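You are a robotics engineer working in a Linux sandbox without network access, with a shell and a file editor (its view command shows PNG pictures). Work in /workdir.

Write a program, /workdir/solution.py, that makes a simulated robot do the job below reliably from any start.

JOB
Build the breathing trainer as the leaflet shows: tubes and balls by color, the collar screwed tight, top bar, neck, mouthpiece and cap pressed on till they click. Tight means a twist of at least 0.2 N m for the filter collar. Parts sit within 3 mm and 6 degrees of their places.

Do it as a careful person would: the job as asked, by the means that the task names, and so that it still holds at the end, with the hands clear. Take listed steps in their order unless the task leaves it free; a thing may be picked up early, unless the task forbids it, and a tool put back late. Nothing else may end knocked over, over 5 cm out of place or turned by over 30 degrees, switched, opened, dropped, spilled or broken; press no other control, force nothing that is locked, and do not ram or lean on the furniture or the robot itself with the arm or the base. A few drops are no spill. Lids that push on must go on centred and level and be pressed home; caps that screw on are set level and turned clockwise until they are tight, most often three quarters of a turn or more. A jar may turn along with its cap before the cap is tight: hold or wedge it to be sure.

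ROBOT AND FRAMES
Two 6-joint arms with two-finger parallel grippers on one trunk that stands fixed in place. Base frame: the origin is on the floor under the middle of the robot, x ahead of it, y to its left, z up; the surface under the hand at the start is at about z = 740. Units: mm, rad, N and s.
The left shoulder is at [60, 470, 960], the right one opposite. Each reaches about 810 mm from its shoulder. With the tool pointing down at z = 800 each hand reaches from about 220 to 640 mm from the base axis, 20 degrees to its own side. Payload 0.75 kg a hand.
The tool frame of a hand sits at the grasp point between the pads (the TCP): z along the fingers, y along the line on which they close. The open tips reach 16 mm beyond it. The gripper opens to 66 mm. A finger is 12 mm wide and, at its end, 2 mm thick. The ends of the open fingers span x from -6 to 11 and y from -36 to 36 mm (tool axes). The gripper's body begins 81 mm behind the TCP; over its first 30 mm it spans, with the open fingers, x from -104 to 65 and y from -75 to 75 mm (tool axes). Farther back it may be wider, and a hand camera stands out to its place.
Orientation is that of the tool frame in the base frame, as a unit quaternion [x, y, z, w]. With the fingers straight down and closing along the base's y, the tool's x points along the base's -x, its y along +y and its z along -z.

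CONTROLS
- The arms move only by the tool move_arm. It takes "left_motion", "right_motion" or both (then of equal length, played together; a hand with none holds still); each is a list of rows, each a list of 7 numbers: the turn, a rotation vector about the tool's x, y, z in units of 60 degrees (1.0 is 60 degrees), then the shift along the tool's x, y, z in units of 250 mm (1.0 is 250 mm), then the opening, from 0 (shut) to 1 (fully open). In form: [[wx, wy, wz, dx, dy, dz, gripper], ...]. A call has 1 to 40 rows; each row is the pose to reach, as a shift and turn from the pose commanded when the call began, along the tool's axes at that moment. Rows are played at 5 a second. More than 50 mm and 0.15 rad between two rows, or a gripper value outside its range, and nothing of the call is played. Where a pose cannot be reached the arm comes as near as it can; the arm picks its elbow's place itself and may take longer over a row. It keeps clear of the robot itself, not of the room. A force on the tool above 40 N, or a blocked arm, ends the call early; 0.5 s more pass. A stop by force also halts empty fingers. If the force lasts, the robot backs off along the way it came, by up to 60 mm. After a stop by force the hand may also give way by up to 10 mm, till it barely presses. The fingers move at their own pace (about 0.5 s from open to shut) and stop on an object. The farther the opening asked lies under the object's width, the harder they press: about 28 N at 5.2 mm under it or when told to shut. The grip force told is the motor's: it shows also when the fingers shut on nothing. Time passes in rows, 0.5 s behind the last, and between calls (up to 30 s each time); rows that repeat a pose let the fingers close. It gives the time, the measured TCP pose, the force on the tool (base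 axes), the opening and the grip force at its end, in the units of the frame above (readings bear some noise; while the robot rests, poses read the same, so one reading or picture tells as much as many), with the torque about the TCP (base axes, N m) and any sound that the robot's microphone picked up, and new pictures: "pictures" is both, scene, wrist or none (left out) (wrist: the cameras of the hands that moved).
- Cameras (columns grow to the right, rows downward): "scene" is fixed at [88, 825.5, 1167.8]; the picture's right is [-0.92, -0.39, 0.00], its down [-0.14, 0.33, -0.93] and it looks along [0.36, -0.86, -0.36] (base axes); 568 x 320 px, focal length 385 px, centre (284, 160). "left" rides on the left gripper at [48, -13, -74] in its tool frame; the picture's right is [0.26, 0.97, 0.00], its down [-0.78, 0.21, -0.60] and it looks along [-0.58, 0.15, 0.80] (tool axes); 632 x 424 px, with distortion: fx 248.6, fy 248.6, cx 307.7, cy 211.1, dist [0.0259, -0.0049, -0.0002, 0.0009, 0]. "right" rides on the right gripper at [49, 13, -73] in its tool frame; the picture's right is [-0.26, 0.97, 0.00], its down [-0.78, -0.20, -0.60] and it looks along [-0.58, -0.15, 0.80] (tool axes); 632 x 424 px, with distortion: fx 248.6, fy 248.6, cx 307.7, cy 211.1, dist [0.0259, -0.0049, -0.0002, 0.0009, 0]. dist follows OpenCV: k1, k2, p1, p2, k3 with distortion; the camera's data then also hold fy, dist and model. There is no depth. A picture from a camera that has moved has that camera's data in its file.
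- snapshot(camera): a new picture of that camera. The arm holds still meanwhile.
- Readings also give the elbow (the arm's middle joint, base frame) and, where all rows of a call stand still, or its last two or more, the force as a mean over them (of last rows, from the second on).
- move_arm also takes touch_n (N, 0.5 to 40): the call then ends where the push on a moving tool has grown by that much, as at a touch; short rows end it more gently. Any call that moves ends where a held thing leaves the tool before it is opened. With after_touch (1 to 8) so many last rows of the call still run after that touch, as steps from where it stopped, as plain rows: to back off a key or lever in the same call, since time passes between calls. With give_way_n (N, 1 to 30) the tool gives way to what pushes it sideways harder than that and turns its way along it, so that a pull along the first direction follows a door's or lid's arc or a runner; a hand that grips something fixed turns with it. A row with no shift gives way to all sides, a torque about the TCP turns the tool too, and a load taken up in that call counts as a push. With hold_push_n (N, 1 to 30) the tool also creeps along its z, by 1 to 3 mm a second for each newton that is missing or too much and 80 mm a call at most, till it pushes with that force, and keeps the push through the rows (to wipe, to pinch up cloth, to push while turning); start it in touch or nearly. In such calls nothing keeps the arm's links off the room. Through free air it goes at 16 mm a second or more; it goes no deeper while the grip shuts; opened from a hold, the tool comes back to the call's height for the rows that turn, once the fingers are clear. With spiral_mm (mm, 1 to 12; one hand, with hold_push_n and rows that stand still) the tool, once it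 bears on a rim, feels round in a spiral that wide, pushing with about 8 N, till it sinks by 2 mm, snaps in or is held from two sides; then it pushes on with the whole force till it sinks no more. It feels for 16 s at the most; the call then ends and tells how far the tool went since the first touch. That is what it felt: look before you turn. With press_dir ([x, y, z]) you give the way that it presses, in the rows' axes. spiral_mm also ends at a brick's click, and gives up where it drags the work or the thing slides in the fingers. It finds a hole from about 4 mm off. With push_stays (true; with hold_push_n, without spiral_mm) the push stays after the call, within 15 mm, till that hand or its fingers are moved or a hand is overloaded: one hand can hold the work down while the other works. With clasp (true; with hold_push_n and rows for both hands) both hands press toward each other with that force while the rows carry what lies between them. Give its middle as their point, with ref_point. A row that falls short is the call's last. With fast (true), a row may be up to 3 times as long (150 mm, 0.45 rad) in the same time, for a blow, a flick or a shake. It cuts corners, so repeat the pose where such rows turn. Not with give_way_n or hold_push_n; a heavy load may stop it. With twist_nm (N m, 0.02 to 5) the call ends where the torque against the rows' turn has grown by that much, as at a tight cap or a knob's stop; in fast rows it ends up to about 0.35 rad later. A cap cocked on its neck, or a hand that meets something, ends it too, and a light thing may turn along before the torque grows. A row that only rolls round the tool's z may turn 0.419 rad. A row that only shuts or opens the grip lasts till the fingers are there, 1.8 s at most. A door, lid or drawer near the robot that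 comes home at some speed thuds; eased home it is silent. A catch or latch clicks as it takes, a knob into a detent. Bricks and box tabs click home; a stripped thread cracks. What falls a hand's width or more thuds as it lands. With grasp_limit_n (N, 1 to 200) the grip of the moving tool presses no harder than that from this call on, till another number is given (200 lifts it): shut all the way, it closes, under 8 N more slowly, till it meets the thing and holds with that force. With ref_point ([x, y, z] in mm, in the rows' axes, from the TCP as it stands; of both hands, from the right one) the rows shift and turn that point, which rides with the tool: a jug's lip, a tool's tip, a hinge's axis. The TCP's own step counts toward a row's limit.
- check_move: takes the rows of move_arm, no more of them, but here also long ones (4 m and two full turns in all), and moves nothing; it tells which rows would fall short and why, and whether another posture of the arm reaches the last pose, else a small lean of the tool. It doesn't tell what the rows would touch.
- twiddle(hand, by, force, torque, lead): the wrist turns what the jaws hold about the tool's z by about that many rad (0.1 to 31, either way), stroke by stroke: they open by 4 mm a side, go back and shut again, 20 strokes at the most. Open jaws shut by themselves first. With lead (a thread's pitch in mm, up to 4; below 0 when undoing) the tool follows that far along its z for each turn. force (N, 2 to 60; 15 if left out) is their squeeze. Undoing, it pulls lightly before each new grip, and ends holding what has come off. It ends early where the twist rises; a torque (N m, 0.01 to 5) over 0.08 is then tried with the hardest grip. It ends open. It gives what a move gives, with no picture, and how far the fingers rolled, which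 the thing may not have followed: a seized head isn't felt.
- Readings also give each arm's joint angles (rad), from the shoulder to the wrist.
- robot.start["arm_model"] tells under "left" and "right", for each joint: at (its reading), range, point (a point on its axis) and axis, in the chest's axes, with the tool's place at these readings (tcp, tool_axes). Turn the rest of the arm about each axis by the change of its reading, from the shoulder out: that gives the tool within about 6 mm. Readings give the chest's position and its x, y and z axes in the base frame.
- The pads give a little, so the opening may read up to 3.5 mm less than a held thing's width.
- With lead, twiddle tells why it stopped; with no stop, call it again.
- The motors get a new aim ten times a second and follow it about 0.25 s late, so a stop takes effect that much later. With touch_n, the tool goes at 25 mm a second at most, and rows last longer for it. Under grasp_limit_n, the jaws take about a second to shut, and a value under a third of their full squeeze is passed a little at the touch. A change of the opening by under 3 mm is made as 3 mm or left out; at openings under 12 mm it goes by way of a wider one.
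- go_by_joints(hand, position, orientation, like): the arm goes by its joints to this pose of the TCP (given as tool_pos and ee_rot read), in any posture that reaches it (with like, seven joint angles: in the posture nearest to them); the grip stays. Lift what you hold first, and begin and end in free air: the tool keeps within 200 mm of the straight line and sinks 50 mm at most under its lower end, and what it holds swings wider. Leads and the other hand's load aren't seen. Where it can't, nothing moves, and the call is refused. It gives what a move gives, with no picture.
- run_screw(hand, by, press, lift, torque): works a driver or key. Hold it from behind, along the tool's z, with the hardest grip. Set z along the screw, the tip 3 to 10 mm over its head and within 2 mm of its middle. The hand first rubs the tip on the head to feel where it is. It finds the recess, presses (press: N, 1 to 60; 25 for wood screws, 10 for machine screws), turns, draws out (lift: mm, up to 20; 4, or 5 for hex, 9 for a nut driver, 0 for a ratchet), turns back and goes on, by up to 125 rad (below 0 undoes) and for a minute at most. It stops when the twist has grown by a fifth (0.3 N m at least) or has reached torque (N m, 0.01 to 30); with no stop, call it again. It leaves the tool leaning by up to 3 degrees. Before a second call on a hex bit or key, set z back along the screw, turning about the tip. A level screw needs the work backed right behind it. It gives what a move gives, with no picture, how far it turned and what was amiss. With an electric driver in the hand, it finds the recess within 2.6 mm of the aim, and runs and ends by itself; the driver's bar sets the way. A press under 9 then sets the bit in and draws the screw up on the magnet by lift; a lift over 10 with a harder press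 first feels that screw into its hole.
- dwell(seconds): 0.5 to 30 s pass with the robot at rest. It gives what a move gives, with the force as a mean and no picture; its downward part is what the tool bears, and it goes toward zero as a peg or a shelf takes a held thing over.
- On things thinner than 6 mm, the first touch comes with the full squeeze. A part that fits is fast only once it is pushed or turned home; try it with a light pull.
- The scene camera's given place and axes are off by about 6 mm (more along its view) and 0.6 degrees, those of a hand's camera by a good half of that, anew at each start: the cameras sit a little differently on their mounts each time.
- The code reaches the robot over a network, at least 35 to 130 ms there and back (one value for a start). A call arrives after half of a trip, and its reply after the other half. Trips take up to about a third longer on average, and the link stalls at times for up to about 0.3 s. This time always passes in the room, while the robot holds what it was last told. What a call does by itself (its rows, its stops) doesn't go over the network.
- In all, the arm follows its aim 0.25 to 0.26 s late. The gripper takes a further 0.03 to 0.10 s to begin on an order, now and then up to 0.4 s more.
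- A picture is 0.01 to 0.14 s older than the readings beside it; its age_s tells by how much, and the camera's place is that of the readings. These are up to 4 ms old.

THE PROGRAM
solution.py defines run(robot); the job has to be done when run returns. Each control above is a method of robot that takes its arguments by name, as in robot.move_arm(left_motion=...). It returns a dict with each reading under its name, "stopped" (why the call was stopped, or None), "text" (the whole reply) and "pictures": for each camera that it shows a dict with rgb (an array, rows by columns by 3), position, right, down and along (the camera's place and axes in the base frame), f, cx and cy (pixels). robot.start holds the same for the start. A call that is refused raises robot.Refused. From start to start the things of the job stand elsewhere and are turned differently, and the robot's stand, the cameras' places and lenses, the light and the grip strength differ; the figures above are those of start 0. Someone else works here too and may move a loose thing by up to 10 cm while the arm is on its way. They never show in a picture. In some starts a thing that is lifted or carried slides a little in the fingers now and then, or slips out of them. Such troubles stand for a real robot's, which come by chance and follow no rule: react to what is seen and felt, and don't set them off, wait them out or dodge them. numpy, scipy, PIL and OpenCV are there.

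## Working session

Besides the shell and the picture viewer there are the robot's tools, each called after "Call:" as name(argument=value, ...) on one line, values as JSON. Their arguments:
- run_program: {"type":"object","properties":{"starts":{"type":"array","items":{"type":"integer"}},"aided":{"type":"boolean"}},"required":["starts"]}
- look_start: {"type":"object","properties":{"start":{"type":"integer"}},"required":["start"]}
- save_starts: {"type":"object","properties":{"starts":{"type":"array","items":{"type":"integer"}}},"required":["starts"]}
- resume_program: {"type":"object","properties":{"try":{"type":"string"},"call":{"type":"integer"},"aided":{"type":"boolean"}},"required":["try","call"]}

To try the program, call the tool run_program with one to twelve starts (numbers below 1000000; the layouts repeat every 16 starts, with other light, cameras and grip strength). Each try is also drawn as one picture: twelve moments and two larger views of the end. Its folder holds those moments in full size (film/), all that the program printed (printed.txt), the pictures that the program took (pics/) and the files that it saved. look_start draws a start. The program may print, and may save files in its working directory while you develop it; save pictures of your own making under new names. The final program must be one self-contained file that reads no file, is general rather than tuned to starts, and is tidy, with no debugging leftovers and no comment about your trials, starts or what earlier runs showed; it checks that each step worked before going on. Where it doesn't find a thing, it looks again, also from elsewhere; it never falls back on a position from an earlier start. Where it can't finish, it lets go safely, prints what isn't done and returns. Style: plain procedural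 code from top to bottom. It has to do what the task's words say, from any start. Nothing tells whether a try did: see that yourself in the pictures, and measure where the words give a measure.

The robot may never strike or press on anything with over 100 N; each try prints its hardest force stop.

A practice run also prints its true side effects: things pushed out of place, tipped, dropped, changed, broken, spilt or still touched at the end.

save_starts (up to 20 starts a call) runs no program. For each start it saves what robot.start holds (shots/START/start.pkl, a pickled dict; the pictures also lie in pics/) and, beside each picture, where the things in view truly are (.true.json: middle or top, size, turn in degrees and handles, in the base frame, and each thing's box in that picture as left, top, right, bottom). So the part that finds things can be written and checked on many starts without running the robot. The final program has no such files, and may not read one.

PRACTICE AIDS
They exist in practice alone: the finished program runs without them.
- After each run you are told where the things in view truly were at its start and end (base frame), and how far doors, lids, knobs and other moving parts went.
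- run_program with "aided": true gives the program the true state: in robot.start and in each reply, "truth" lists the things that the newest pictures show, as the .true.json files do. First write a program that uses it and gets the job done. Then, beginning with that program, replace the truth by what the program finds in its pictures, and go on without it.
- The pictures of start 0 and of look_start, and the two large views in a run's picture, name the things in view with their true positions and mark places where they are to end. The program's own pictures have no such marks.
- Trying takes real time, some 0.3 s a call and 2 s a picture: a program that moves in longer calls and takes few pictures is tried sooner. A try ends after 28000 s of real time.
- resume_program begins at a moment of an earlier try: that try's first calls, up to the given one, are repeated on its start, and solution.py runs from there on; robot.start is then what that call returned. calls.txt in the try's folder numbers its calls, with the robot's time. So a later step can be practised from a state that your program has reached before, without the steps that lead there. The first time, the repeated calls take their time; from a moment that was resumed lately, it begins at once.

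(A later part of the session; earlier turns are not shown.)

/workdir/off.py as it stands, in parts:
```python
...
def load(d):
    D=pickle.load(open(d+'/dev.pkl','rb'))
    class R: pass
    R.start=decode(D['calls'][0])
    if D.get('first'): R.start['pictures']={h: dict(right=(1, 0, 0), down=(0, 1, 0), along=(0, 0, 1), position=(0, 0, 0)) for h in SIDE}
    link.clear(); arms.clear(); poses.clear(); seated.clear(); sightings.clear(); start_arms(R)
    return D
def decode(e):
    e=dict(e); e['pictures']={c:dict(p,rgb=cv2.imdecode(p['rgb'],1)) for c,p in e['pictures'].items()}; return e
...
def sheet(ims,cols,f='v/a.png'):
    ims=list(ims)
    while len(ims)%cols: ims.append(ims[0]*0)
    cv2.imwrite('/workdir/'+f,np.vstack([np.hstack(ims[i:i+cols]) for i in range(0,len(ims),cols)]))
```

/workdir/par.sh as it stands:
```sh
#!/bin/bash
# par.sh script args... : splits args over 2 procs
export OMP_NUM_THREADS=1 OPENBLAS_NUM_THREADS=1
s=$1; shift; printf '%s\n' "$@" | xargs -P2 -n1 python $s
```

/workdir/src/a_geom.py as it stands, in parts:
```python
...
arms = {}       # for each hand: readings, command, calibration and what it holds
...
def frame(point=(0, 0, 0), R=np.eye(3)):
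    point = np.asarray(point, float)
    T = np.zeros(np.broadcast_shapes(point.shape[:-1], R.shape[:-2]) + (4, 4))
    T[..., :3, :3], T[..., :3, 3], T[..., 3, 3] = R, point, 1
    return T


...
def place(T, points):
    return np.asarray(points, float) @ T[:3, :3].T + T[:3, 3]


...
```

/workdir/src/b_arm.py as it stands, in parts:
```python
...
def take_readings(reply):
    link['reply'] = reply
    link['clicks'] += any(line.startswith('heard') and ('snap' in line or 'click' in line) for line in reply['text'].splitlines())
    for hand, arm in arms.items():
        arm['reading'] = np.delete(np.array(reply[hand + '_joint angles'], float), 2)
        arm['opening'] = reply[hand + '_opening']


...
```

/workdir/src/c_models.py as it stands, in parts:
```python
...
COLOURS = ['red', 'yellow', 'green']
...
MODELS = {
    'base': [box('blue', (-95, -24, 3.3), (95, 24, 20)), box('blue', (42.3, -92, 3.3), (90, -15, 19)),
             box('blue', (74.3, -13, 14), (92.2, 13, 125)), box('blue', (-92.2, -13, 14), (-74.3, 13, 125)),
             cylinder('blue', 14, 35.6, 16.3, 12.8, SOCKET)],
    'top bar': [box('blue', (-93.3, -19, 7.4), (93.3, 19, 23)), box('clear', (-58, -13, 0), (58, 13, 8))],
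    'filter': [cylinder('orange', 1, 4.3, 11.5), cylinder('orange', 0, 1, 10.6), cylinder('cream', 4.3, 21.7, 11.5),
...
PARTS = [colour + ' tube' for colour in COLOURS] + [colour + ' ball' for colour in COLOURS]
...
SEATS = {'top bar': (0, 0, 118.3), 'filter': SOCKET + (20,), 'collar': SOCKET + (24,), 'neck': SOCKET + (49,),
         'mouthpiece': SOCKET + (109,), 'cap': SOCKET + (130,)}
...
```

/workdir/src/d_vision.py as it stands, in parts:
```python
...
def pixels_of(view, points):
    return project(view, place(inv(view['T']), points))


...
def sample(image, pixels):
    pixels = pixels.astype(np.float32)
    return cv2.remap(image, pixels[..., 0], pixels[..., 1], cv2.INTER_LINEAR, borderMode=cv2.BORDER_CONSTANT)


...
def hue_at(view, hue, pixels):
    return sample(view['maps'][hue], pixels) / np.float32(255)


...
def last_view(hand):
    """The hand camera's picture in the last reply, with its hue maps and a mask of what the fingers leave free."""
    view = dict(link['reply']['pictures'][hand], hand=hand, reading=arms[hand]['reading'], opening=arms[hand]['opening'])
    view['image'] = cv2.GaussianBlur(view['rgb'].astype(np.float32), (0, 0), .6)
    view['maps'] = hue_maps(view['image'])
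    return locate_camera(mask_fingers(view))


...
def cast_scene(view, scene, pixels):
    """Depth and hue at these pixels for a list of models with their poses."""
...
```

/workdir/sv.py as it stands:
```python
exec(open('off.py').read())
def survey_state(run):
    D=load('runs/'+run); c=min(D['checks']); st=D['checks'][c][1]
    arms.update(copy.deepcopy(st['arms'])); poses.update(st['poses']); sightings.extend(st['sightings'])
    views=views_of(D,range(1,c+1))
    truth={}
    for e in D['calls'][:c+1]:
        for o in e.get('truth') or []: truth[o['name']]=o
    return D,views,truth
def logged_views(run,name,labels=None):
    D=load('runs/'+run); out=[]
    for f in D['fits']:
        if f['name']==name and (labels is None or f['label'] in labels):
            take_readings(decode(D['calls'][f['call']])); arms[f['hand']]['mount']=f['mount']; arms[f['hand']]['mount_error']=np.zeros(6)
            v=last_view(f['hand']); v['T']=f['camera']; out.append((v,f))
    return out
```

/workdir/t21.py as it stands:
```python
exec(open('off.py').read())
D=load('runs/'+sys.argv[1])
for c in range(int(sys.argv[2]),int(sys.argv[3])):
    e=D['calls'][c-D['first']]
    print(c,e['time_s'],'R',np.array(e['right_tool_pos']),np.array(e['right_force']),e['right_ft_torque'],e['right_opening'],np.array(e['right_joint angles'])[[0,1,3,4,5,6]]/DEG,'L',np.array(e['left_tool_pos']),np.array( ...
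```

View /workdir/v/a.png

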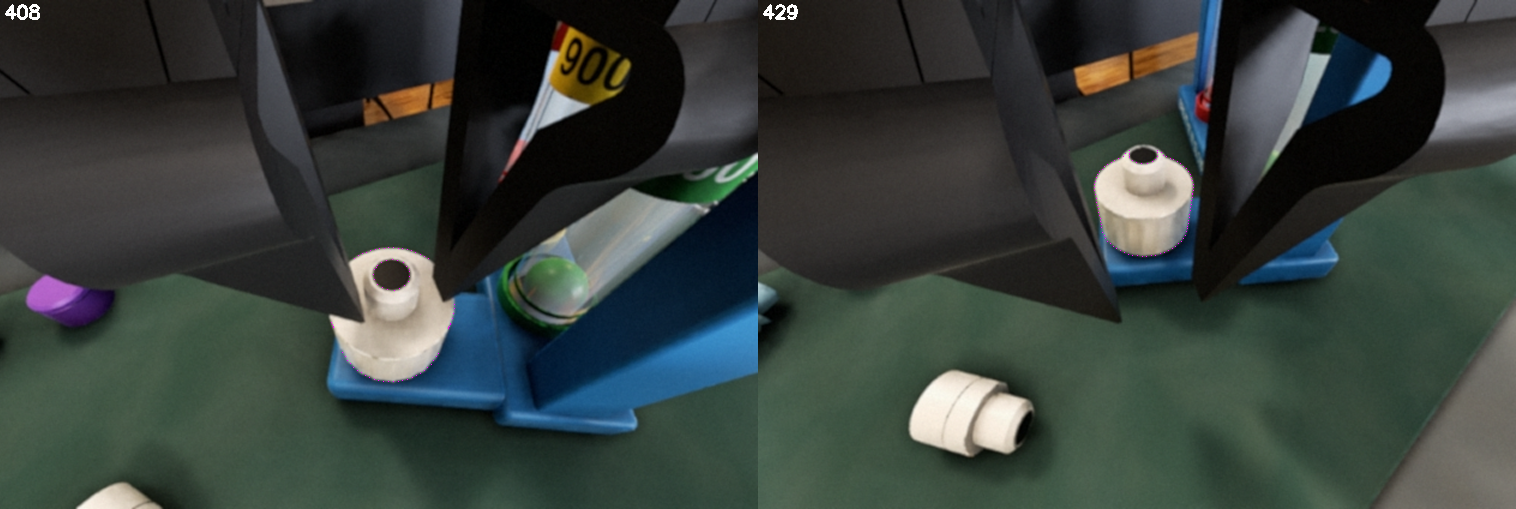

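View /workdir/runs/018_start16/film.png

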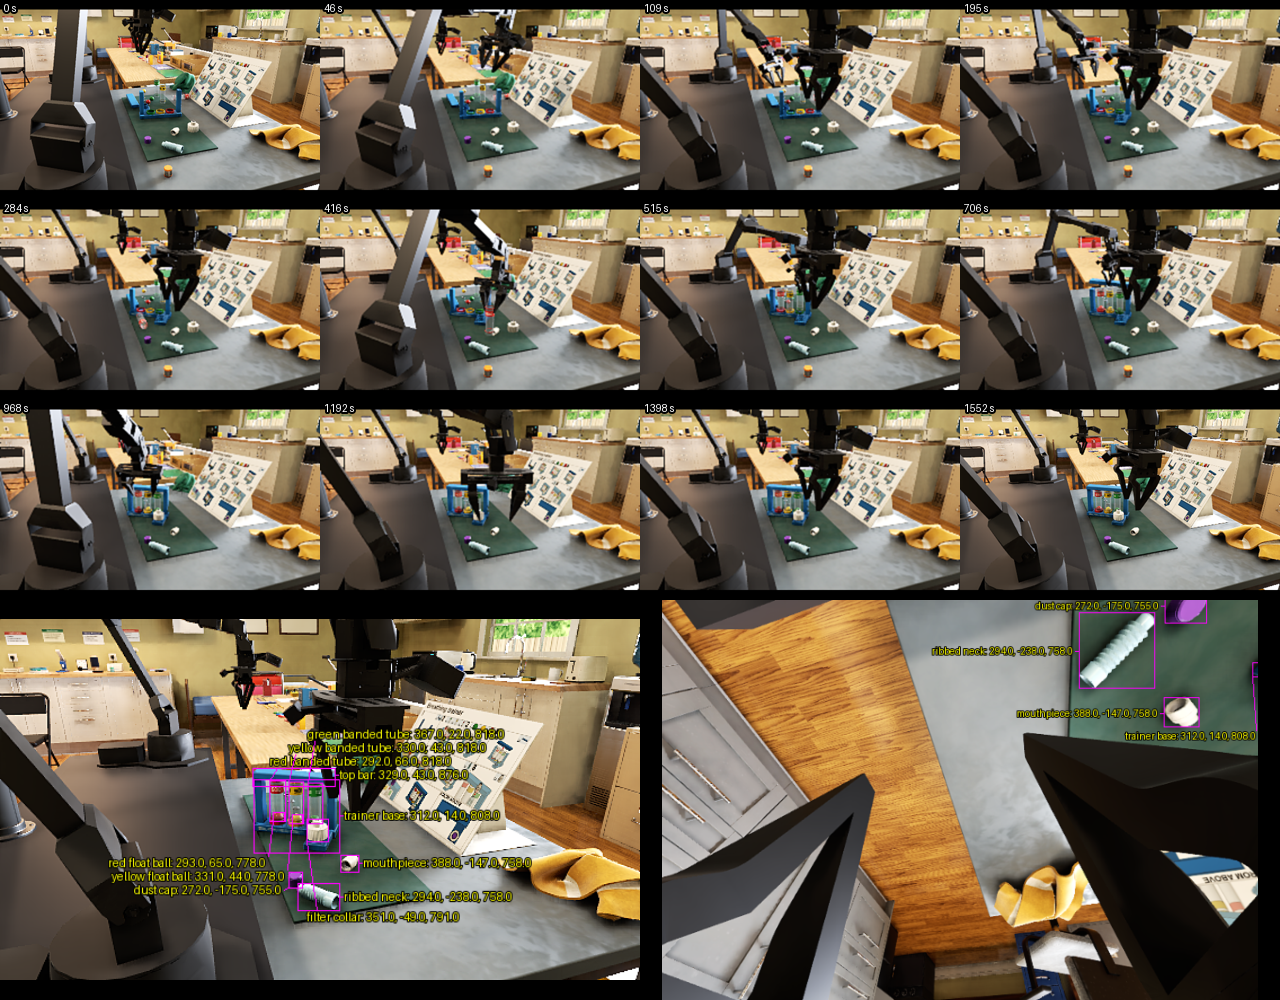

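```bash
cd /workdir && export OMP_NUM_THREADS=1 OPENBLAS_NUM_THREADS=1; grep -n "turn \|truth\|collar" runs/016_start13/log.txt | cut -c1-170 | tail -42; grep -n "41.5\|COLLAR_GRIP" old/src_1845/*.py | head; python t21.py 018_start20 493 512 2>&1 | cut -c1-190 | tail -20; cat body.py | head -30
```

```text
64:[369]    turn 188 [-0.9  0.6 -0.2  0.3  0.1  0.5] 0.06 0.06 16.5 twist 0.12
65:[370]    turn 200 [-1.2  0.1 -0.7  0.2  0.2  0.6] 0.04 0.01 16.5 twist 0.12
66:[371]    turn 212 [-1.1  0.2 -0.6  0.1  0.1  0.6] 0.07 0.01 16.5 twist 0.11
67:[376]   fit collar collar score 0.95 76 err [2.3 2.5 0.3] tilt 0 0
68:[376]   truth {'name': 'filter collar', 'centre': [380.0, -39.0, 792.0], 'size': [43.0, 42.0, 38.0], 'yaw': -64.0, 'tilt': 0, 'foot_top_z': [773.0, 812.0]} {'name': 't
70:[381]    turn 11 [ 0.1  0.2  0.6  0.  -0.1  0.7] 0.06 -0.05 16.5 twist 0.11
71:[382]    turn 23 [ 0.4  0.6  0.7  0.1 -0.2  0.5] 0.05 -0.07 16.5 twist 0.08
72:[383]    turn 35 [ 0.1  0.1  0.3 -0.  -0.1  0.6] 0.07 -0.04 16.5 twist 0.1
73:[384]    turn 47 [ 0.4  0.5  0.4  0.  -0.2  0.6] 0.11 0.0 16.5 twist 0.09
74:[385]    turn 58 [ 0.2  0.2 -0.1 -0.1 -0.1  0.3] 0.06 0.0 16.5 twist 0.04
75:[386]    turn 70 [ 0.2  0.4 -0.3 -0.  -0.1  0.6] 0.07 0.05 16.5 twist 0.1
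76:[387]    turn 82 [ 0.3  0.4  0.4  0.  -0.2  0.8] 0.09 -0.03 16.5 twist 0.12
77:[388]    turn 94 [ 0.3  0.3  0.7  0.2 -0.3  0.3] 0.07 0.03 16.5 twist 0.05
78:[389]    turn 106 [-1.3  0.4  0.8  0.  -0.1  0.5] 0.05 -0.04 16.5 twist 0.06
79:[390]    turn 117 [-1.2  0.4  0.9 -0.  -0.   0.4] 0.06 -0.07 16.5 twist 0.04
80:[391]    turn 129 [-0.9  0.7  1.   0.1 -0.1  0.6] 0.07 0.02 16.5 twist 0.08
81:[392]    turn 141 [-0.9  0.6  1.1  0.1 -0.   0.5] 0.08 -0.04 16.5 twist 0.08
82:[393]    turn 153 [-0.9  0.5  1.2  0.1  0.   0.4] 0.01 -0.01 16.5 twist 0.06
83:[394]    turn 164 [-1.   0.3  0.7  0.1  0.1  0.4] 0.05 -0.05 16.5 twist 0.07
84:[395]    turn 176 [-1.   0.2  0.8  0.1  0.1  0.5] 0.05 -0.01 16.5 twist 0.09
85:[396]    turn 188 [-1.2 -0.1 -0.2  0.   0.2  0.6] 0.02 -0.05 16.5 twist 0.11
86:[397]    turn 200 [-0.9  0.3  0.5  0.2  0.2  0.4] 0.03 -0.05 16.5 twist 0.08
87:[398]    turn 212 [-1.   0.2  0.6  0.2  0.2  0.5] 0.04 -0.04 16.5 twist 0.11
88:[403]   fit collar collar score 0.92 78 err [ 3.1  3.  -0.4] tilt 0 0
89:[403]   truth {'name': 'filter collar', 'centre': [378.0, -40.0, 791.0], 'size': [43.0, 42.0, 38.0], 'yaw': 85.0, 'tilt': 0, 'foot_top_z': [771.0, 810.0]} {'name': 'tr
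91:[405]    turn 11 [-0.  -0.   0.1  0.   0.   0.5] 0.06 -0.06 16.5 twist 0.09
92:[406]    turn 23 [-0.  -0.   0.2  0.   0.   0.5] 0.02 -0.04 16.5 twist 0.09
93:[407]    turn 35 [-0.4 -0.5 -0.3 -0.1  0.1  0.4] 0.03 -0.02 16.5 twist 0.08
94:[408]    turn 47 [-0.7 -0.9 -0.2 -0.2  0.1  0.4] 0.06 -0.03 16.5 twist 0.08
95:[409]    turn 58 [-0.7 -0.5 -0.6 -0.1  0.2  0.6] 0.1 -0.04 16.5 twist 0.12
96:[410]    turn 70 [-0.7 -0.5 -0.5 -0.1  0.2  0.3] 0.09 -0.05 16.5 twist 0.07
97:[411]    turn 82 [-0.9 -0.8 -0.4 -0.2  0.3  0.7] 0.05 -0.04 16.5 twist 0.13
98:[412]    turn 94 [-1.7 -0.  -0.8 -0.1  0.2  0.6] 0.08 0.04 16.5 twist 0.1
99:[413]    turn 106 [-1.7 -0.  -0.7 -0.1  0.2  0.8] 0.07 -0.04 16.5 twist 0.13
100:[414]    turn 117 [-2.3 -0.1 -0.6 -0.1  0.3  0.7] 0.05 -0.08 16.5 twist 0.11
101:[415]    turn 129 [-2.1  0.2 -0.5 -0.   0.2  0.5] 0.06 -0.08 16.5 twist 0.08
102:[416]    turn 141 [-2.2  0.4 -0.4 -0.2  0.   2. ] 0.28 -0.06 16.5 twist 0.32
103:[417]    turn 153 [-2.1  0.5 -0.3 -0.1 -0.   1.9] 0.2 -0.08 16.5 twist 0.29
104:[418]    turn 164 [-2.2  0.7 -0.2 -0.2 -0.1  2.8] 0.39 -0.07 16.5 twist 0.43
105:[419]    turn 176 [-3.6  1.7 -0.1 -0.3 -0.2  4.4] 0.56 -0.07 16.5 twist 0.69
108:[427]   fit seated collar score 0.95 68 err [1.6 4.5 2.1] tilt 0 0
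110:[427] CHECK collar real 645 sim 770.5
old/src_1845/h_work.py:419:        follow(hand, joint_path(hand, [true_joints(hand), joints_for(hand, shifted(back, poses['collar'][:3, 3] + 41.5 * UP))]))
old/src_1845/h_work.py:421:        settle(hand, shifted(back, poses['collar'][:3, 3] + 41.5 * UP), .8, PAD)
493 1044.1 R [383.6 -41.4 819.6] [1.3 1.3 0.8] [-0.07, 0.11, -0.05] 25.4 [  52.4   44.5   67.7    1.5   66.  -106.9] L [321.3  79.6 887.6] [ 0.8 -0.5  5.7] 36.8
494 1045.4 R [385.5 -42.6 815.6] [ 2.1  2.8 -0.1] [-0.15, 0.02, 0.02] 25.4 [  52.2   44.7   68.     1.6   65.3 -107.8] L [321.3  79.7 887.6] [-1.2 -0.4  6.2] 36.8
495 1046.6 R [386.  -41.8 817.1] [3.5 5.  0.5] [-0.16, 0.08, 0.01] 25.4 [  52.2   44.7   67.8    1.6   65.3 -107.8] L [321.3  79.6 887.6] [-0.4 -0.4  6.7] 36.8
496 1047.8 R [383.1 -42.2 816.6] [-3.6 -3.6 -1.1] [0.17, -0.05, -0.01] 25.4 [  52.4   44.7   67.9    1.5   65.8 -107.4] L [321.3  79.6 887.6] [ 0.  -0.1  5.6] 36.8
497 1049.0 R [385.2 -40.1 819.8] [ 1.   0.9 -0.3] [0.06, 0.06, -0.06] 25.4 [  52.4   44.7   67.2    1.5   66.  -107.4] L [321.3  79.7 887.6] [ 0.3 -0.4  6. ] 36.8
498 1050.2 R [383.5 -42.  816.4] [-1.8 -2.1  0.2] [0.04, 0.0, -0.02] 25.4 [  52.4   44.7   67.9    1.5   65.6 -107.4] L [321.3  79.6 887.6] [ 0.9 -1.3  6. ] 36.8
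499 1051.8 R [383.2 -41.7 816.5] [-3.2 -4.3  0.1] [0.07, -0.19, 0.0] 16.4 [  52.4   44.7   67.9    1.6   65.7 -107.6] L [321.1  79.5 887.6] [ 0.5 -0.4  4.9] 36.8
500 1053.0 R [383.  -41.7 816.3] [0.6 0.6 0.1] [-0.01, 0.08, 0.05] 16.4 [ 52.4  44.7  67.8   1.6  65.7 -87.8] L [321.   79.5 887.6] [-0.4 -0.6  4.3] 36.8
501 1054.2 R [383.  -41.7 816. ] [ 0.4 -1.   3.3] [0.1, 0.07, 0.03] 16.4 [ 52.4  44.7  67.9   1.6  65.6 -68. ] L [321.   79.4 887.5] [ 1.4 -1.6  5.1] 36.8
502 1055.4 R [383.1 -41.9 815.9] [-0.6 -0.9  1.6] [0.07, -0.04, 0.03] 16.4 [ 52.4  44.7  68.    1.6  65.5 -48.1] L [321.   79.4 887.5] [ 0.8 -0.8  5.4] 36.8
503 1056.6 R [383.1 -41.9 815.7] [-1.1 -1.7  4.2] [0.13, 0.05, 0.06] 16.4 [ 52.4  44.7  68.1   1.6  65.4 -28.2] L [321.   79.4 887.5] [ 0.3 -0.2  5.6] 36.8
504 1057.8 R [383.1 -41.9 815.6] [-1.9 -3.6  0.1] [0.12, 0.16, 0.05] 16.4 [52.4 44.7 68.1  1.6 65.4 -8. ] L [321.   79.4 887.5] [-0.4 -0.7  5.6] 36.8
505 1059.0 R [383.1 -42.  815.4] [0.2 0.5 2. ] [0.04, 0.23, 0.08] 16.4 [52.4 44.7 68.1  1.6 65.4 12.1] L [321.   79.4 887.5] [ 1.  -0.3  5.2] 36.8
506 1060.3 R [383.2 -41.8 815.4] [-3.9 -7.8  4.9] [1.11, -0.56, 0.86] 16.4 [52.5 44.7 68.1  1.4 65.3 26.5] L [321.3  79.7 887.5] [-0.9  1.2  6.9] 36.8
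507 1061.5 R [383.3 -41.8 815.6] [-1.7 -1.8 -0.8] [0.56, -0.1, 0.04] 16.4 [52.5 44.7 68.1  1.4 65.4 26.4] L [321.3  79.7 887.5] [-0.8  0.9  6.8] 36.8
508 1062.7 R [383.2 -41.8 815.6] [ 0.1 -1.1 -0.1] [0.41, -0.12, 0.05] 16.4 [52.5 44.7 68.1  1.4 65.4 26.4] L [321.3  79.7 887.6] [ 0.6 -1.4  0. ] 36.8
509 1064.3 R [383.2 -41.8 815.7] [ 0.  -0.3  0.7] [0.27, -0.08, 0.04] 16.4 [52.5 44.7 68.   1.4 65.4 26.4] L [322.   79.9 887.9] [-0.3  0.5 -0.5] 45.8
510 1066.3 R [383.2 -41.8 815.7] [-0.5 -1.2 -0.1] [0.26, -0.05, -0.03] 16.4 [52.5 44.7 68.   1.4 65.4 26.5] L [312.6  88.8 930.2] [ 0.6 -0.3 -0.3] 45.8
511 1070.1 R [383.1 -41.8 815.7] [-0.1 -0.3 -1. ] [0.25, -0.07, -0.03] 16.4 [52.5 44.7 68.   1.4 65.5 26.5] L [275.6 423.1 996.9] [ 0.  -0.7 -0.3] 45.8
def run(robot):
    start_arms(Tap(robot))
    for hand in SIDE:
        s=SIDE[hand]
        for x,y,z,yaw,pitch in ((330,130,1020,-35,5),(400,260,980,-80,20),(430,290,1000,-10,10),(280,330,1000,0,0),(270,200,960,-20,22)):
            q=joints_for(hand,frame((x,y*s,z),downward(yaw*s,pitch)))
            follow(hand,joint_path(hand,[true_joints(hand),q]),True)
            pass
        follow(hand,joint_path(hand,[true_joints(hand),joints_for(hand,frame((280,400*s,1000),downward(0,0)))]))
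    dev_save()
```

```bash
cd /workdir && export OMP_NUM_THREADS=1 OPENBLAS_NUM_THREADS=1; python t21.py 016_start13 403 428 2>&1 | cut -c1-190 | tail -26; ls runs; grep -n "collar" runs/016_start13/log.txt | tail -5 | cut -c1-330
```

```text
403 739.0 R [381.  -47.  815.2] [-0.4 -2.  -1.6] [0.16, -0.09, -0.05] 25.5 [ 52.2  46.3  65.1   1.6  70.4 -84.9] L [374.3 103.1 891.3] [-0.2  1.   6.2] 37.0
404 740.7 R [380.9 -46.8 815.4] [-2.4 -4.4  0. ] [0.11, -0.21, 0.0] 16.5 [ 52.2  46.3  65.    1.7  70.5 -85.1] L [374.3 103.  891.4] [-0.1  0.4  5.4] 37.0
405 741.7 R [380.8 -46.8 815.4] [-0.4  1.5  0.4] [0.0, -0.12, 0.06] 16.5 [ 52.2  46.3  65.    1.7  70.5 -73.8] L [374.3 103.1 891.4] [-0.3 -1.9  6. ] 37.0
406 742.7 R [380.8 -46.9 815.3] [-2.5 -4.5  0.1] [0.18, -0.17, 0.02] 16.5 [ 52.2  46.3  65.    1.7  70.5 -62. ] L [374.3 103.1 891.4] [0.8 0.1 5.2] 37.0
407 743.7 R [380.7 -46.9 815.2] [-3.4 -4.1  0.1] [0.14, -0.22, 0.03] 16.5 [ 52.2  46.3  65.1   1.7  70.5 -50.2] L [374.3 103.1 891.4] [0.2 0.3 6.1] 37.0
408 744.7 R [380.6 -46.9 815.1] [-1.1 -1.6 -0.2] [0.05, -0.17, 0.06] 16.5 [ 52.2  46.3  65.1   1.7  70.6 -38.4] L [374.4 103.1 891.4] [-0.1 -0.1  5.5] 37.0
409 745.7 R [380.5 -46.9 815.1] [-3.7 -4.  -0.7] [0.18, -0.23, 0.1] 16.5 [ 52.2  46.4  65.    1.8  70.6 -26.8] L [374.4 103.1 891.4] [-0.1 -0.4  6.2] 37.0
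410 746.7 R [380.4 -46.9 815. ] [-1.8 -3.   0. ] [0.08, -0.15, 0.09] 16.5 [ 52.2  46.4  65.    1.8  70.6 -14.8] L [374.4 103.1 891.4] [ 1.  -0.3  6.3] 37.0
411 747.7 R [380.1 -46.6 815. ] [-0.4  1.  -0.9] [-0.04, -0.12, 0.05] 16.5 [52.2 46.4 65.   1.8 70.7 -3.3] L [374.4 103.1 891.4] [-0.3  0.9  5.7] 37.0
412 748.7 R [380.2 -46.6 814.7] [-0.9 -0.5  0. ] [0.18, -0.17, 0.08] 16.5 [52.3 46.4 65.1  1.8 70.5  8.6] L [374.3 103.  891.3] [0.6 0.5 6.2] 37.0
413 749.7 R [380.2 -46.6 814.6] [1.3 0.6 0.1] [-0.11, -0.04, 0.07] 16.5 [52.3 46.4 65.1  1.8 70.5 20.2] L [374.3 103.  891.3] [-0.8 -0.2  6. ] 37.0
414 750.7 R [379.8 -46.5 814.6] [-5.1 -6.   0.6] [0.28, -0.17, 0.05] 16.5 [52.3 46.4 65.1  1.9 70.6 32.1] L [374.2 103.  891.4] [0.2 1.2 7. ] 37.0
415 751.7 R [379.7 -46.5 814.2] [-0.4 -1.4  0.6] [0.07, -0.12, 0.06] 16.5 [52.3 46.4 65.1  1.9 70.5 44. ] L [374.2 103.  891.3] [ 0.1 -1.2  6.2] 37.0
416 752.8 R [379.6 -46.3 814.3] [-2.2 -2.8  1.2] [0.4, -0.21, 0.28] 16.5 [52.4 46.4 65.1  1.6 70.5 54.5] L [374.4 103.1 891.4] [0.5 0.9 5.8] 37.0
417 754.0 R [379.6 -46.2 814.2] [2. 3. 2.] [-0.01, -0.21, 0.2] 16.5 [52.4 46.4 65.1  1.6 70.4 66.4] L [374.6 103.3 891.4] [ 0.  -0.3  5.6] 37.0
418 755.2 R [379.2 -46.  814.3] [2.  2.8 1.7] [-0.08, -0.13, 0.39] 16.5 [52.5 46.4 65.1  1.5 70.4 77.4] L [374.7 103.3 891.4] [0.4 0.1 4.3] 37.0
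419 756.2 R [378.1 -45.1 814.2] [1.4 1.2 2.8] [0.27, -0.46, 0.56] 16.5 [52.7 46.4 65.1  1.4 70.4 87.8] L [374.7 103.3 891.3] [0.4 0.5 5.4] 37.0
420 757.4 R [378.  -45.1 814.3] [-0.5 -1.9  0.1] [0.2, -0.25, 0.05] 16.5 [52.7 46.4 65.1  1.5 70.4 87.8] L [374.7 103.3 891.4] [0.2 1.7 6.2] 37.0
421 758.6 R [378.  -44.3 814.5] [ 0.3 -1.3  0.4] [0.35, -0.3, 0.05] 16.5 [52.7 46.4 65.1  1.6 70.4 87.6] L [373.8 103.1 892.2] [ 1.9 -0.9 -1.5] 37.0
422 760.2 R [377.9 -44.4 814.6] [ 0.7 -1.   0. ] [0.07, -0.1, 0.01] 16.5 [52.7 46.4 65.1  1.6 70.4 87.6] L [374.2 103.3 892.4] [-0.4  0.7 -0.2] 51.8
423 762.2 R [377.9 -44.4 814.6] [ 0.2 -0.6  0.3] [0.08, -0.1, 0.03] 16.5 [52.7 46.4 65.1  1.6 70.4 87.6] L [368.7 113.5 934.9] [ 2.1 -2.6 -1.7] 51.8
424 766.0 R [377.7 -44.3 814.7] [-0.3 -1.1 -1. ] [0.06, -0.06, 0.03] 16.5 [52.7 46.4 65.   1.7 70.5 87.6] L [273.7 414.1 998.8] [ 1.9 -0.9 -0.2] 51.8
425 767.6 R [377.9 -44.4 814.7] [ 4.5  5.5 -0.5] [-0.13, 0.16, 0.0] 25.5 [52.7 46.3 65.1  1.6 70.4 87.6] L [273.6 414.1 998.8] [ 1.3 -1.3 -0.3] 51.8
426 769.6 R [377.  -44.6 858.9] [-1.5 -2.  -1. ] [0.18, -0.07, 0.0] 25.5 [52.7 43.  62.5  1.8 76.5 87.7] L [273.6 414.1 998.8] [ 1.8 -0.6 -0.1] 51.8
427 770.5 R [377.1 -44.5 859.1] [-2.  -2.9 -2.5] [0.17, -0.08, 0.04] 25.5 [52.7 43.  62.4  1.8 76.5 87.7] L [273.6 414.1 998.8] [ 1.9 -0.9  0.3] 51.8
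002_start0
003_start0
004_start11
004_start2
004_start4
005_start4
006_start4
007_start2
007_start4
008_start4
009_start107
009_start125
009_start143
009_start17
009_start36
009_start55
009_start73
009_start90
010_start9
011_start9
012_start10
012_start13
013_start0
013_start10
013_start13
013_start2
014_start10
014_start13
015_start13
016_start13
017_start16
017_start18
017_start19
017_start20
017_start21
017_start22
017_start23
017_start24
017_start27
017_start28
017_start30
017_start33
018_start16
018_start18
018_start20
018_start29
68:[376]   truth {'name': 'filter collar', 'centre': [380.0, -39.0, 792.0], 'size': [43.0, 42.0, 38.0], 'yaw': -64.0, 'tilt': 0, 'foot_top_z': [773.0, 812.0]} {'name': 'trainer base', 'centre': [377.0, 35.0, 808.0], 'size': [190.0, 116.0, 125.0], 'yaw': -60.0, 'tilt': 0, 'foot_top_z': [746.0, 871.0]}
88:[403]   fit collar collar score 0.92 78 err [ 3.1  3.  -0.4] tilt 0 0
89:[403]   truth {'name': 'filter collar', 'centre': [378.0, -40.0, 791.0], 'size': [43.0, 42.0, 38.0], 'yaw': 85.0, 'tilt': 0, 'foot_top_z': [771.0, 810.0]} {'name': 'trainer base', 'centre': [375.0, 34.0, 808.0], 'size': [190.0, 116.0, 125.0], 'yaw': -61.0, 'tilt': 0, 'foot_top_z': [746.0, 871.0]}
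108:[427]   fit seated collar score 0.95 68 err [1.6 4.5 2.1] tilt 0 0
110:[427] CHECK collar real 645 sim 770.5
```

```bash
cd /workdir && export OMP_NUM_THREADS=1 OPENBLAS_NUM_THREADS=1; (./par.sh pl.py $(cat sruns) > pl.out 2>&1 &) ; for r in 16 18 29; do grep -h "on seat.*ball" runs/018_start$r/log.txt | head -3; done; cat > t22.py <<'E'
exec(open('sv.py').read())
ims=[]
for run,upto in (('018_start16',None),('018_start18',None),('018_start29',None),('018_start20',None)):
    D=load('runs/'+run)
    c=int([l for l in D['log'] if 'on seat green ball' in l][0].split(']')[0][1:])
    F=[f for f in D['fits'] if f['label']=='sight' and c-14<f['call']<=c]
    seen=set()
    for i in range(c-14,c+1):
        e=D['calls'][i]
        if not e['pictures']: continue
        f=F[len(seen)]; seen.add(i)
        take_readings(decode(e)); h=f['hand']; arms[h]['mount']=f['mount']; arms[h]['mount_error']=np.zeros(6)
        v=last_view(h); v['T']=f['camera']
        p=pixels_of(v,place(f['T'],(0,0,45))).astype(int)
        im=cv2.copyMakeBorder(v['rgb'][:,:,::-1],100,100,100,100,cv2.BORDER_CONSTANT)[p[1]+100-65:p[1]+165,p[0]+100-65:p[0]+165]
        ims.append(cv2.resize(im[::-1,::-1],(260,260),interpolation=cv2.INTER_CUBIC))
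sheet(ims,6)
E
python t22.py 2>&1 | tail -3
```

```text
[278]   on seat green ball [ 0.  0. 26. 29.  0.  0.] [0, 0, 13, 11, 0, 0]
[278]   on seat yellow ball [48.  0. 81. 20.  0.  0.] [13, 0, 17, 12, 0, 0]
[278]   on seat red ball [66.  0. 16.  5.  0.  0.] [21, 0, 11, 11, 0, 0]
[228]   on seat green ball [ 2.  0. 39.  9.  0. 12.] [6, 0, 15, 11, 0, 11]
[228]   on seat yellow ball [25.  0. 73. 37.  0. 10.] [13, 0, 13, 12, 0, 12]
[228]   on seat red ball [81.  0.  5. 39.  0. 24.] [15, 0, 10, 12, 0, 11]
[213]   on seat green ball [19.  0.  0.  7.  0.  0.] [8, 0, 0, 11, 0, 0]
[213]   on seat yellow ball [25.  0.  0. 26.  0.  0.] [12, 0, 0, 9, 0, 0]
[213]   on seat red ball [27.  0. 16.  0.  0.  0.] [17, 0, 10, 0, 0, 0]
    view = dict(link['reply']['pictures'][hand], hand=hand, reading=arms[hand]['reading'], opening=arms[hand]['opening'])
                ~~~~~~~~~~~~~~~~~~~~~~~~~^^^^^^
KeyError: 'right'
```

```bash
cd /workdir && export OMP_NUM_THREADS=1 OPENBLAS_NUM_THREADS=1; cat > t22.py <<'E'
exec(open('sv.py').read())
def review_views(D,c):
    F=[f for f in D['fits'] if f['label']=='sight' and c-15<f['call']<=c]
    out=[]
    for last in sorted({f['call'] for f in F}):
        G=[f for f in F if f['call']==last]
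        idx=[i for i in range(last+1) if D['calls'][i]['pictures']][-len(G):]
        for i,f in zip(idx,G):
            take_readings(decode(D['calls'][i])); h=f['hand']; arms[h]['mount']=f['mount']; arms[h]['mount_error']=np.zeros(6)
            v=last_view(h); v['T']=f['camera']; out.append((v,f))
    return out
if __name__=='__main__':
  ims=[]
  for run in ('018_start16','018_start18','018_start29','018_start20'):
    D=load('runs/'+run)
    c=int([l for l in D['log'] if 'on seat green ball' in l][0].split(']')[0][1:])
    for v,f in review_views(D,c):
        p=pixels_of(v,place(f['T'],(0,0,45))).astype(int)
        im=cv2.copyMakeBorder(v['rgb'][:,:,::-1],100,100,100,100,cv2.BORDER_CONSTANT)[p[1]+100-65:p[1]+165,p[0]+100-65:p[0]+165]
        ims.append(cv2.resize(im[::-1,::-1],(260,260),interpolation=cv2.INTER_CUBIC))
  sheet(ims,6)
E
python t22.py 2>&1 | tail -3
```

```text
(no output)
```

View /workdir/v/a.png

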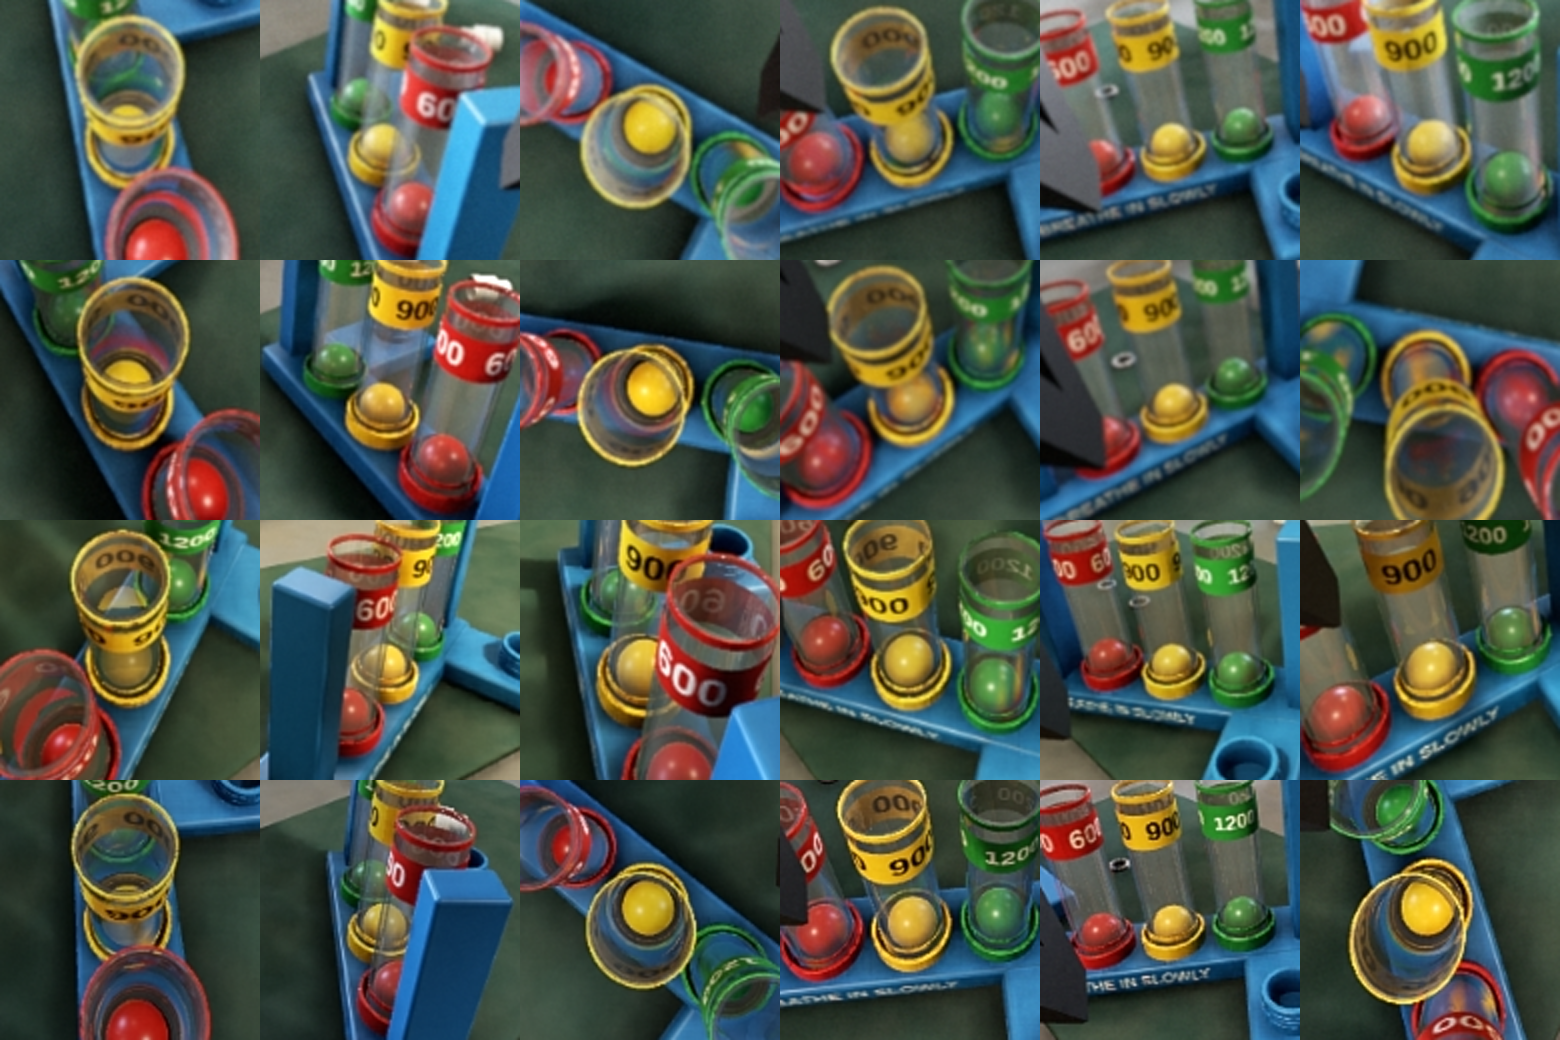

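```bash
cd /workdir && export OMP_NUM_THREADS=1 OPENBLAS_NUM_THREADS=1; cat > t23.py <<'E'
exec(open('t22.py').read().split("if __name__")[0])
def ball_shown(view,name,T,others):
    spot=pixels_of(view,place(T,(0,0,12))+np.c_[np.indices((9,9)).reshape(2,-1).T*2-8,np.zeros(81)]@view['T'][:3,:3].T)[None]
    hues=[cast_scene(view,scene,spot)[1] for scene in (others,others+[(MODELS[name],T)])]
    telling=(hues[0]!=hues[1])*sample(view['free'],spot)
    return int(100*(hue_at(view,name.split()[0],spot)*telling).sum()/max(telling.sum(),25)),int(telling.sum())
for run in ('018_start16','018_start18','018_start29','018_start20'):
    D=load('runs/'+run)
    cs=[int(l.split(']')[0][1:]) for l in D['log'] if 'on seat green ball' in l][:2]
    for c in cs:
      V=review_views(D,c); print(run,c)
      for col in COLOURS:
        o=[];n=[]
        for v,f in V:
            others=[([s for s in MODELS[k] if s['hue']!='clear'],f['T']@frame(SEATS.get(k,(0,0,0)))) for k in ['base']+PARTS[:3]+['top bar']*(c!=cs[0])]
            o.append(ball_shown(v,col+' ball',f['T']@frame(SEATS[col+' ball']),others))
            n.append(ball_shown(v,col+' ball',f['T']@frame(np.add(SEATS[col+' ball'],(0,0,32))),others)[0])
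        print('  ',col,o,'empty higher',n)
    for v,f in logged_views(run,'base',['assembly']):
        if len(f['model'])in(len(MODELS['base'])+4*k for k in (1,2,3)):
            k=(len(f['model'])-len(MODELS['base']))//4
            others=[([s for s in MODELS[k] if s['hue']!='clear'],f['T']@frame(SEATS.get(k,(0,0,0)))) for k in ['base']+PARTS[:k]]
            print([ball_shown(v,col+' ball',f['T']@frame(SEATS[col+' ball']),others) for col in COLOURS[:k]],end='')
    print()
E
python t23.py 2>&1 | tail -50; cat pl.out
```

```text
018_start16 278
   red [(99, 81), (81, 48), (42, 44), (84, 78), (38, 9), (63, 45)] empty higher [94, 0, 74, 75, 0, 0]
   yellow [(46, 40), (68, 44), (99, 81), (78, 78), (98, 34), (67, 55)] empty higher [80, 0, 93, 78, 0, 0]
   green [(11, 26), (32, 32), (55, 34), (75, 81), (66, 33), (59, 61)] empty higher [18, 0, 66, 87, 0, 0]
018_start16 452
   red [(84, 78), (0, 0), (66, 45), (0, 0), (79, 50), (0, 0)] empty higher [70, 0, 0, 0, 0, 0]
   yellow [(78, 74), (96, 34), (71, 55), (0, 0), (76, 45), (0, 0)] empty higher [82, 0, 0, 0, 0, 0]
   green [(69, 75), (48, 34), (43, 61), (0, 0), (45, 34), (0, 0)] empty higher [73, 0, 0, 0, 1, 0]
[(0, 81)][(0, 81)][(0, 81)][(0, 81), (11, 44)][(0, 0), (4, 63)][(0, 0), (9, 61)][(0, 0), (1, 68), (20, 39)][(7, 44), (0, 29), (0, 18)][(5, 43), (0, 35), (0, 13)]
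018_start18 228
   red [(95, 61), (87, 52), (33, 45), (89, 75), (19, 4), (79, 78)] empty higher [90, 0, 49, 74, 0, 66]
   yellow [(91, 43), (90, 45), (99, 80), (87, 73), (99, 37), (39, 46)] empty higher [99, 0, 91, 93, 0, 48]
   green [(68, 61), (57, 38), (91, 53), (41, 81), (99, 33), (16, 41)] empty higher [43, 0, 78, 26, 0, 42]
018_start18 279
   red [(91, 76), (12, 3), (88, 52), (0, 0), (89, 52), (0, 0)] empty higher [86, 0, 30, 0, 0, 0]
   yellow [(91, 73), (99, 37), (39, 39), (0, 0), (90, 45), (0, 0)] empty higher [93, 0, 3, 0, 0, 0]
   green [(46, 81), (94, 33), (11, 34), (0, 0), (50, 37), (0, 0)] empty higher [27, 0, 0, 0, 0, 0]
[(8, 41)][(0, 81)][(0, 81)][(0, 81), (36, 43)][(0, 0), (0, 0)][(0, 0), (0, 0)][(0, 0), (0, 36), (1, 36)][(16, 39), (0, 42), (0, 1)][(12, 44), (0, 40), (0, 0)]
018_start29 213
   red [(89, 51), (74, 32), (84, 78), (88, 72), (95, 29), (89, 58)] empty higher [78, 0, 10, 5, 0, 0]
   yellow [(94, 47), (78, 40), (83, 57), (99, 77), (99, 35), (99, 57)] empty higher [66, 2, 6, 36, 0, 0]
   green [(81, 51), (29, 25), (24, 53), (79, 80), (72, 39), (40, 52)] empty higher [33, 0, 0, 50, 0, 0]
[(3, 44)][(1, 72)][(4, 65)][(1, 75), (25, 44)][(0, 0), (25, 33)][(0, 0), (37, 25)][(0, 0), (33, 31), (2, 70)][(3, 44), (0, 25), (0, 0)][(1, 44), (0, 25), (0, 0)]
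018_start20 289
   red [(99, 81), (75, 23), (72, 51), (95, 61), (99, 31), (25, 39)] empty higher [97, 4, 77, 6, 0, 34]
   yellow [(28, 39), (37, 42), (99, 81), (97, 77), (99, 33), (100, 80)] empty higher [64, 17, 97, 27, 0, 95]
   green [(21, 27), (9, 28), (40, 38), (77, 78), (87, 33), (93, 55)] empty higher [7, 0, 58, 21, 0, 79]
018_start20 653
   red [(96, 75), (99, 31), (0, 0), (0, 0), (90, 32), (0, 0)] empty higher [20, 0, 0, 0, 3, 0]
   yellow [(92, 77), (95, 31), (0, 0), (0, 0), (51, 47), (0, 0)] empty higher [21, 0, 0, 0, 4, 0]
   green [(83, 75), (60, 27), (0, 0), (0, 0), (14, 34), (0, 0)] empty higher [10, 0, 0, 0, 0, 0]
[(0, 0)][(0, 81)][(0, 81)][(0, 81), (19, 45)][(0, 0), (0, 27)][(0, 0), (0, 32)][(0, 0), (0, 46), (15, 30)][(26, 43), (0, 38), (0, 33)][(15, 43), (0, 44), (0, 35)]
33 44 l15.8(29/112>29/-102) | base [-40. -12.] -80 c6.4 | yellow tube:2 | filter:r3.3(9/-108>10/0) | collar:2 | neck:r3.8(0/33>0/66) r3.3(45/-48>45/-140) r0.5(0/-5>0/-134)
```

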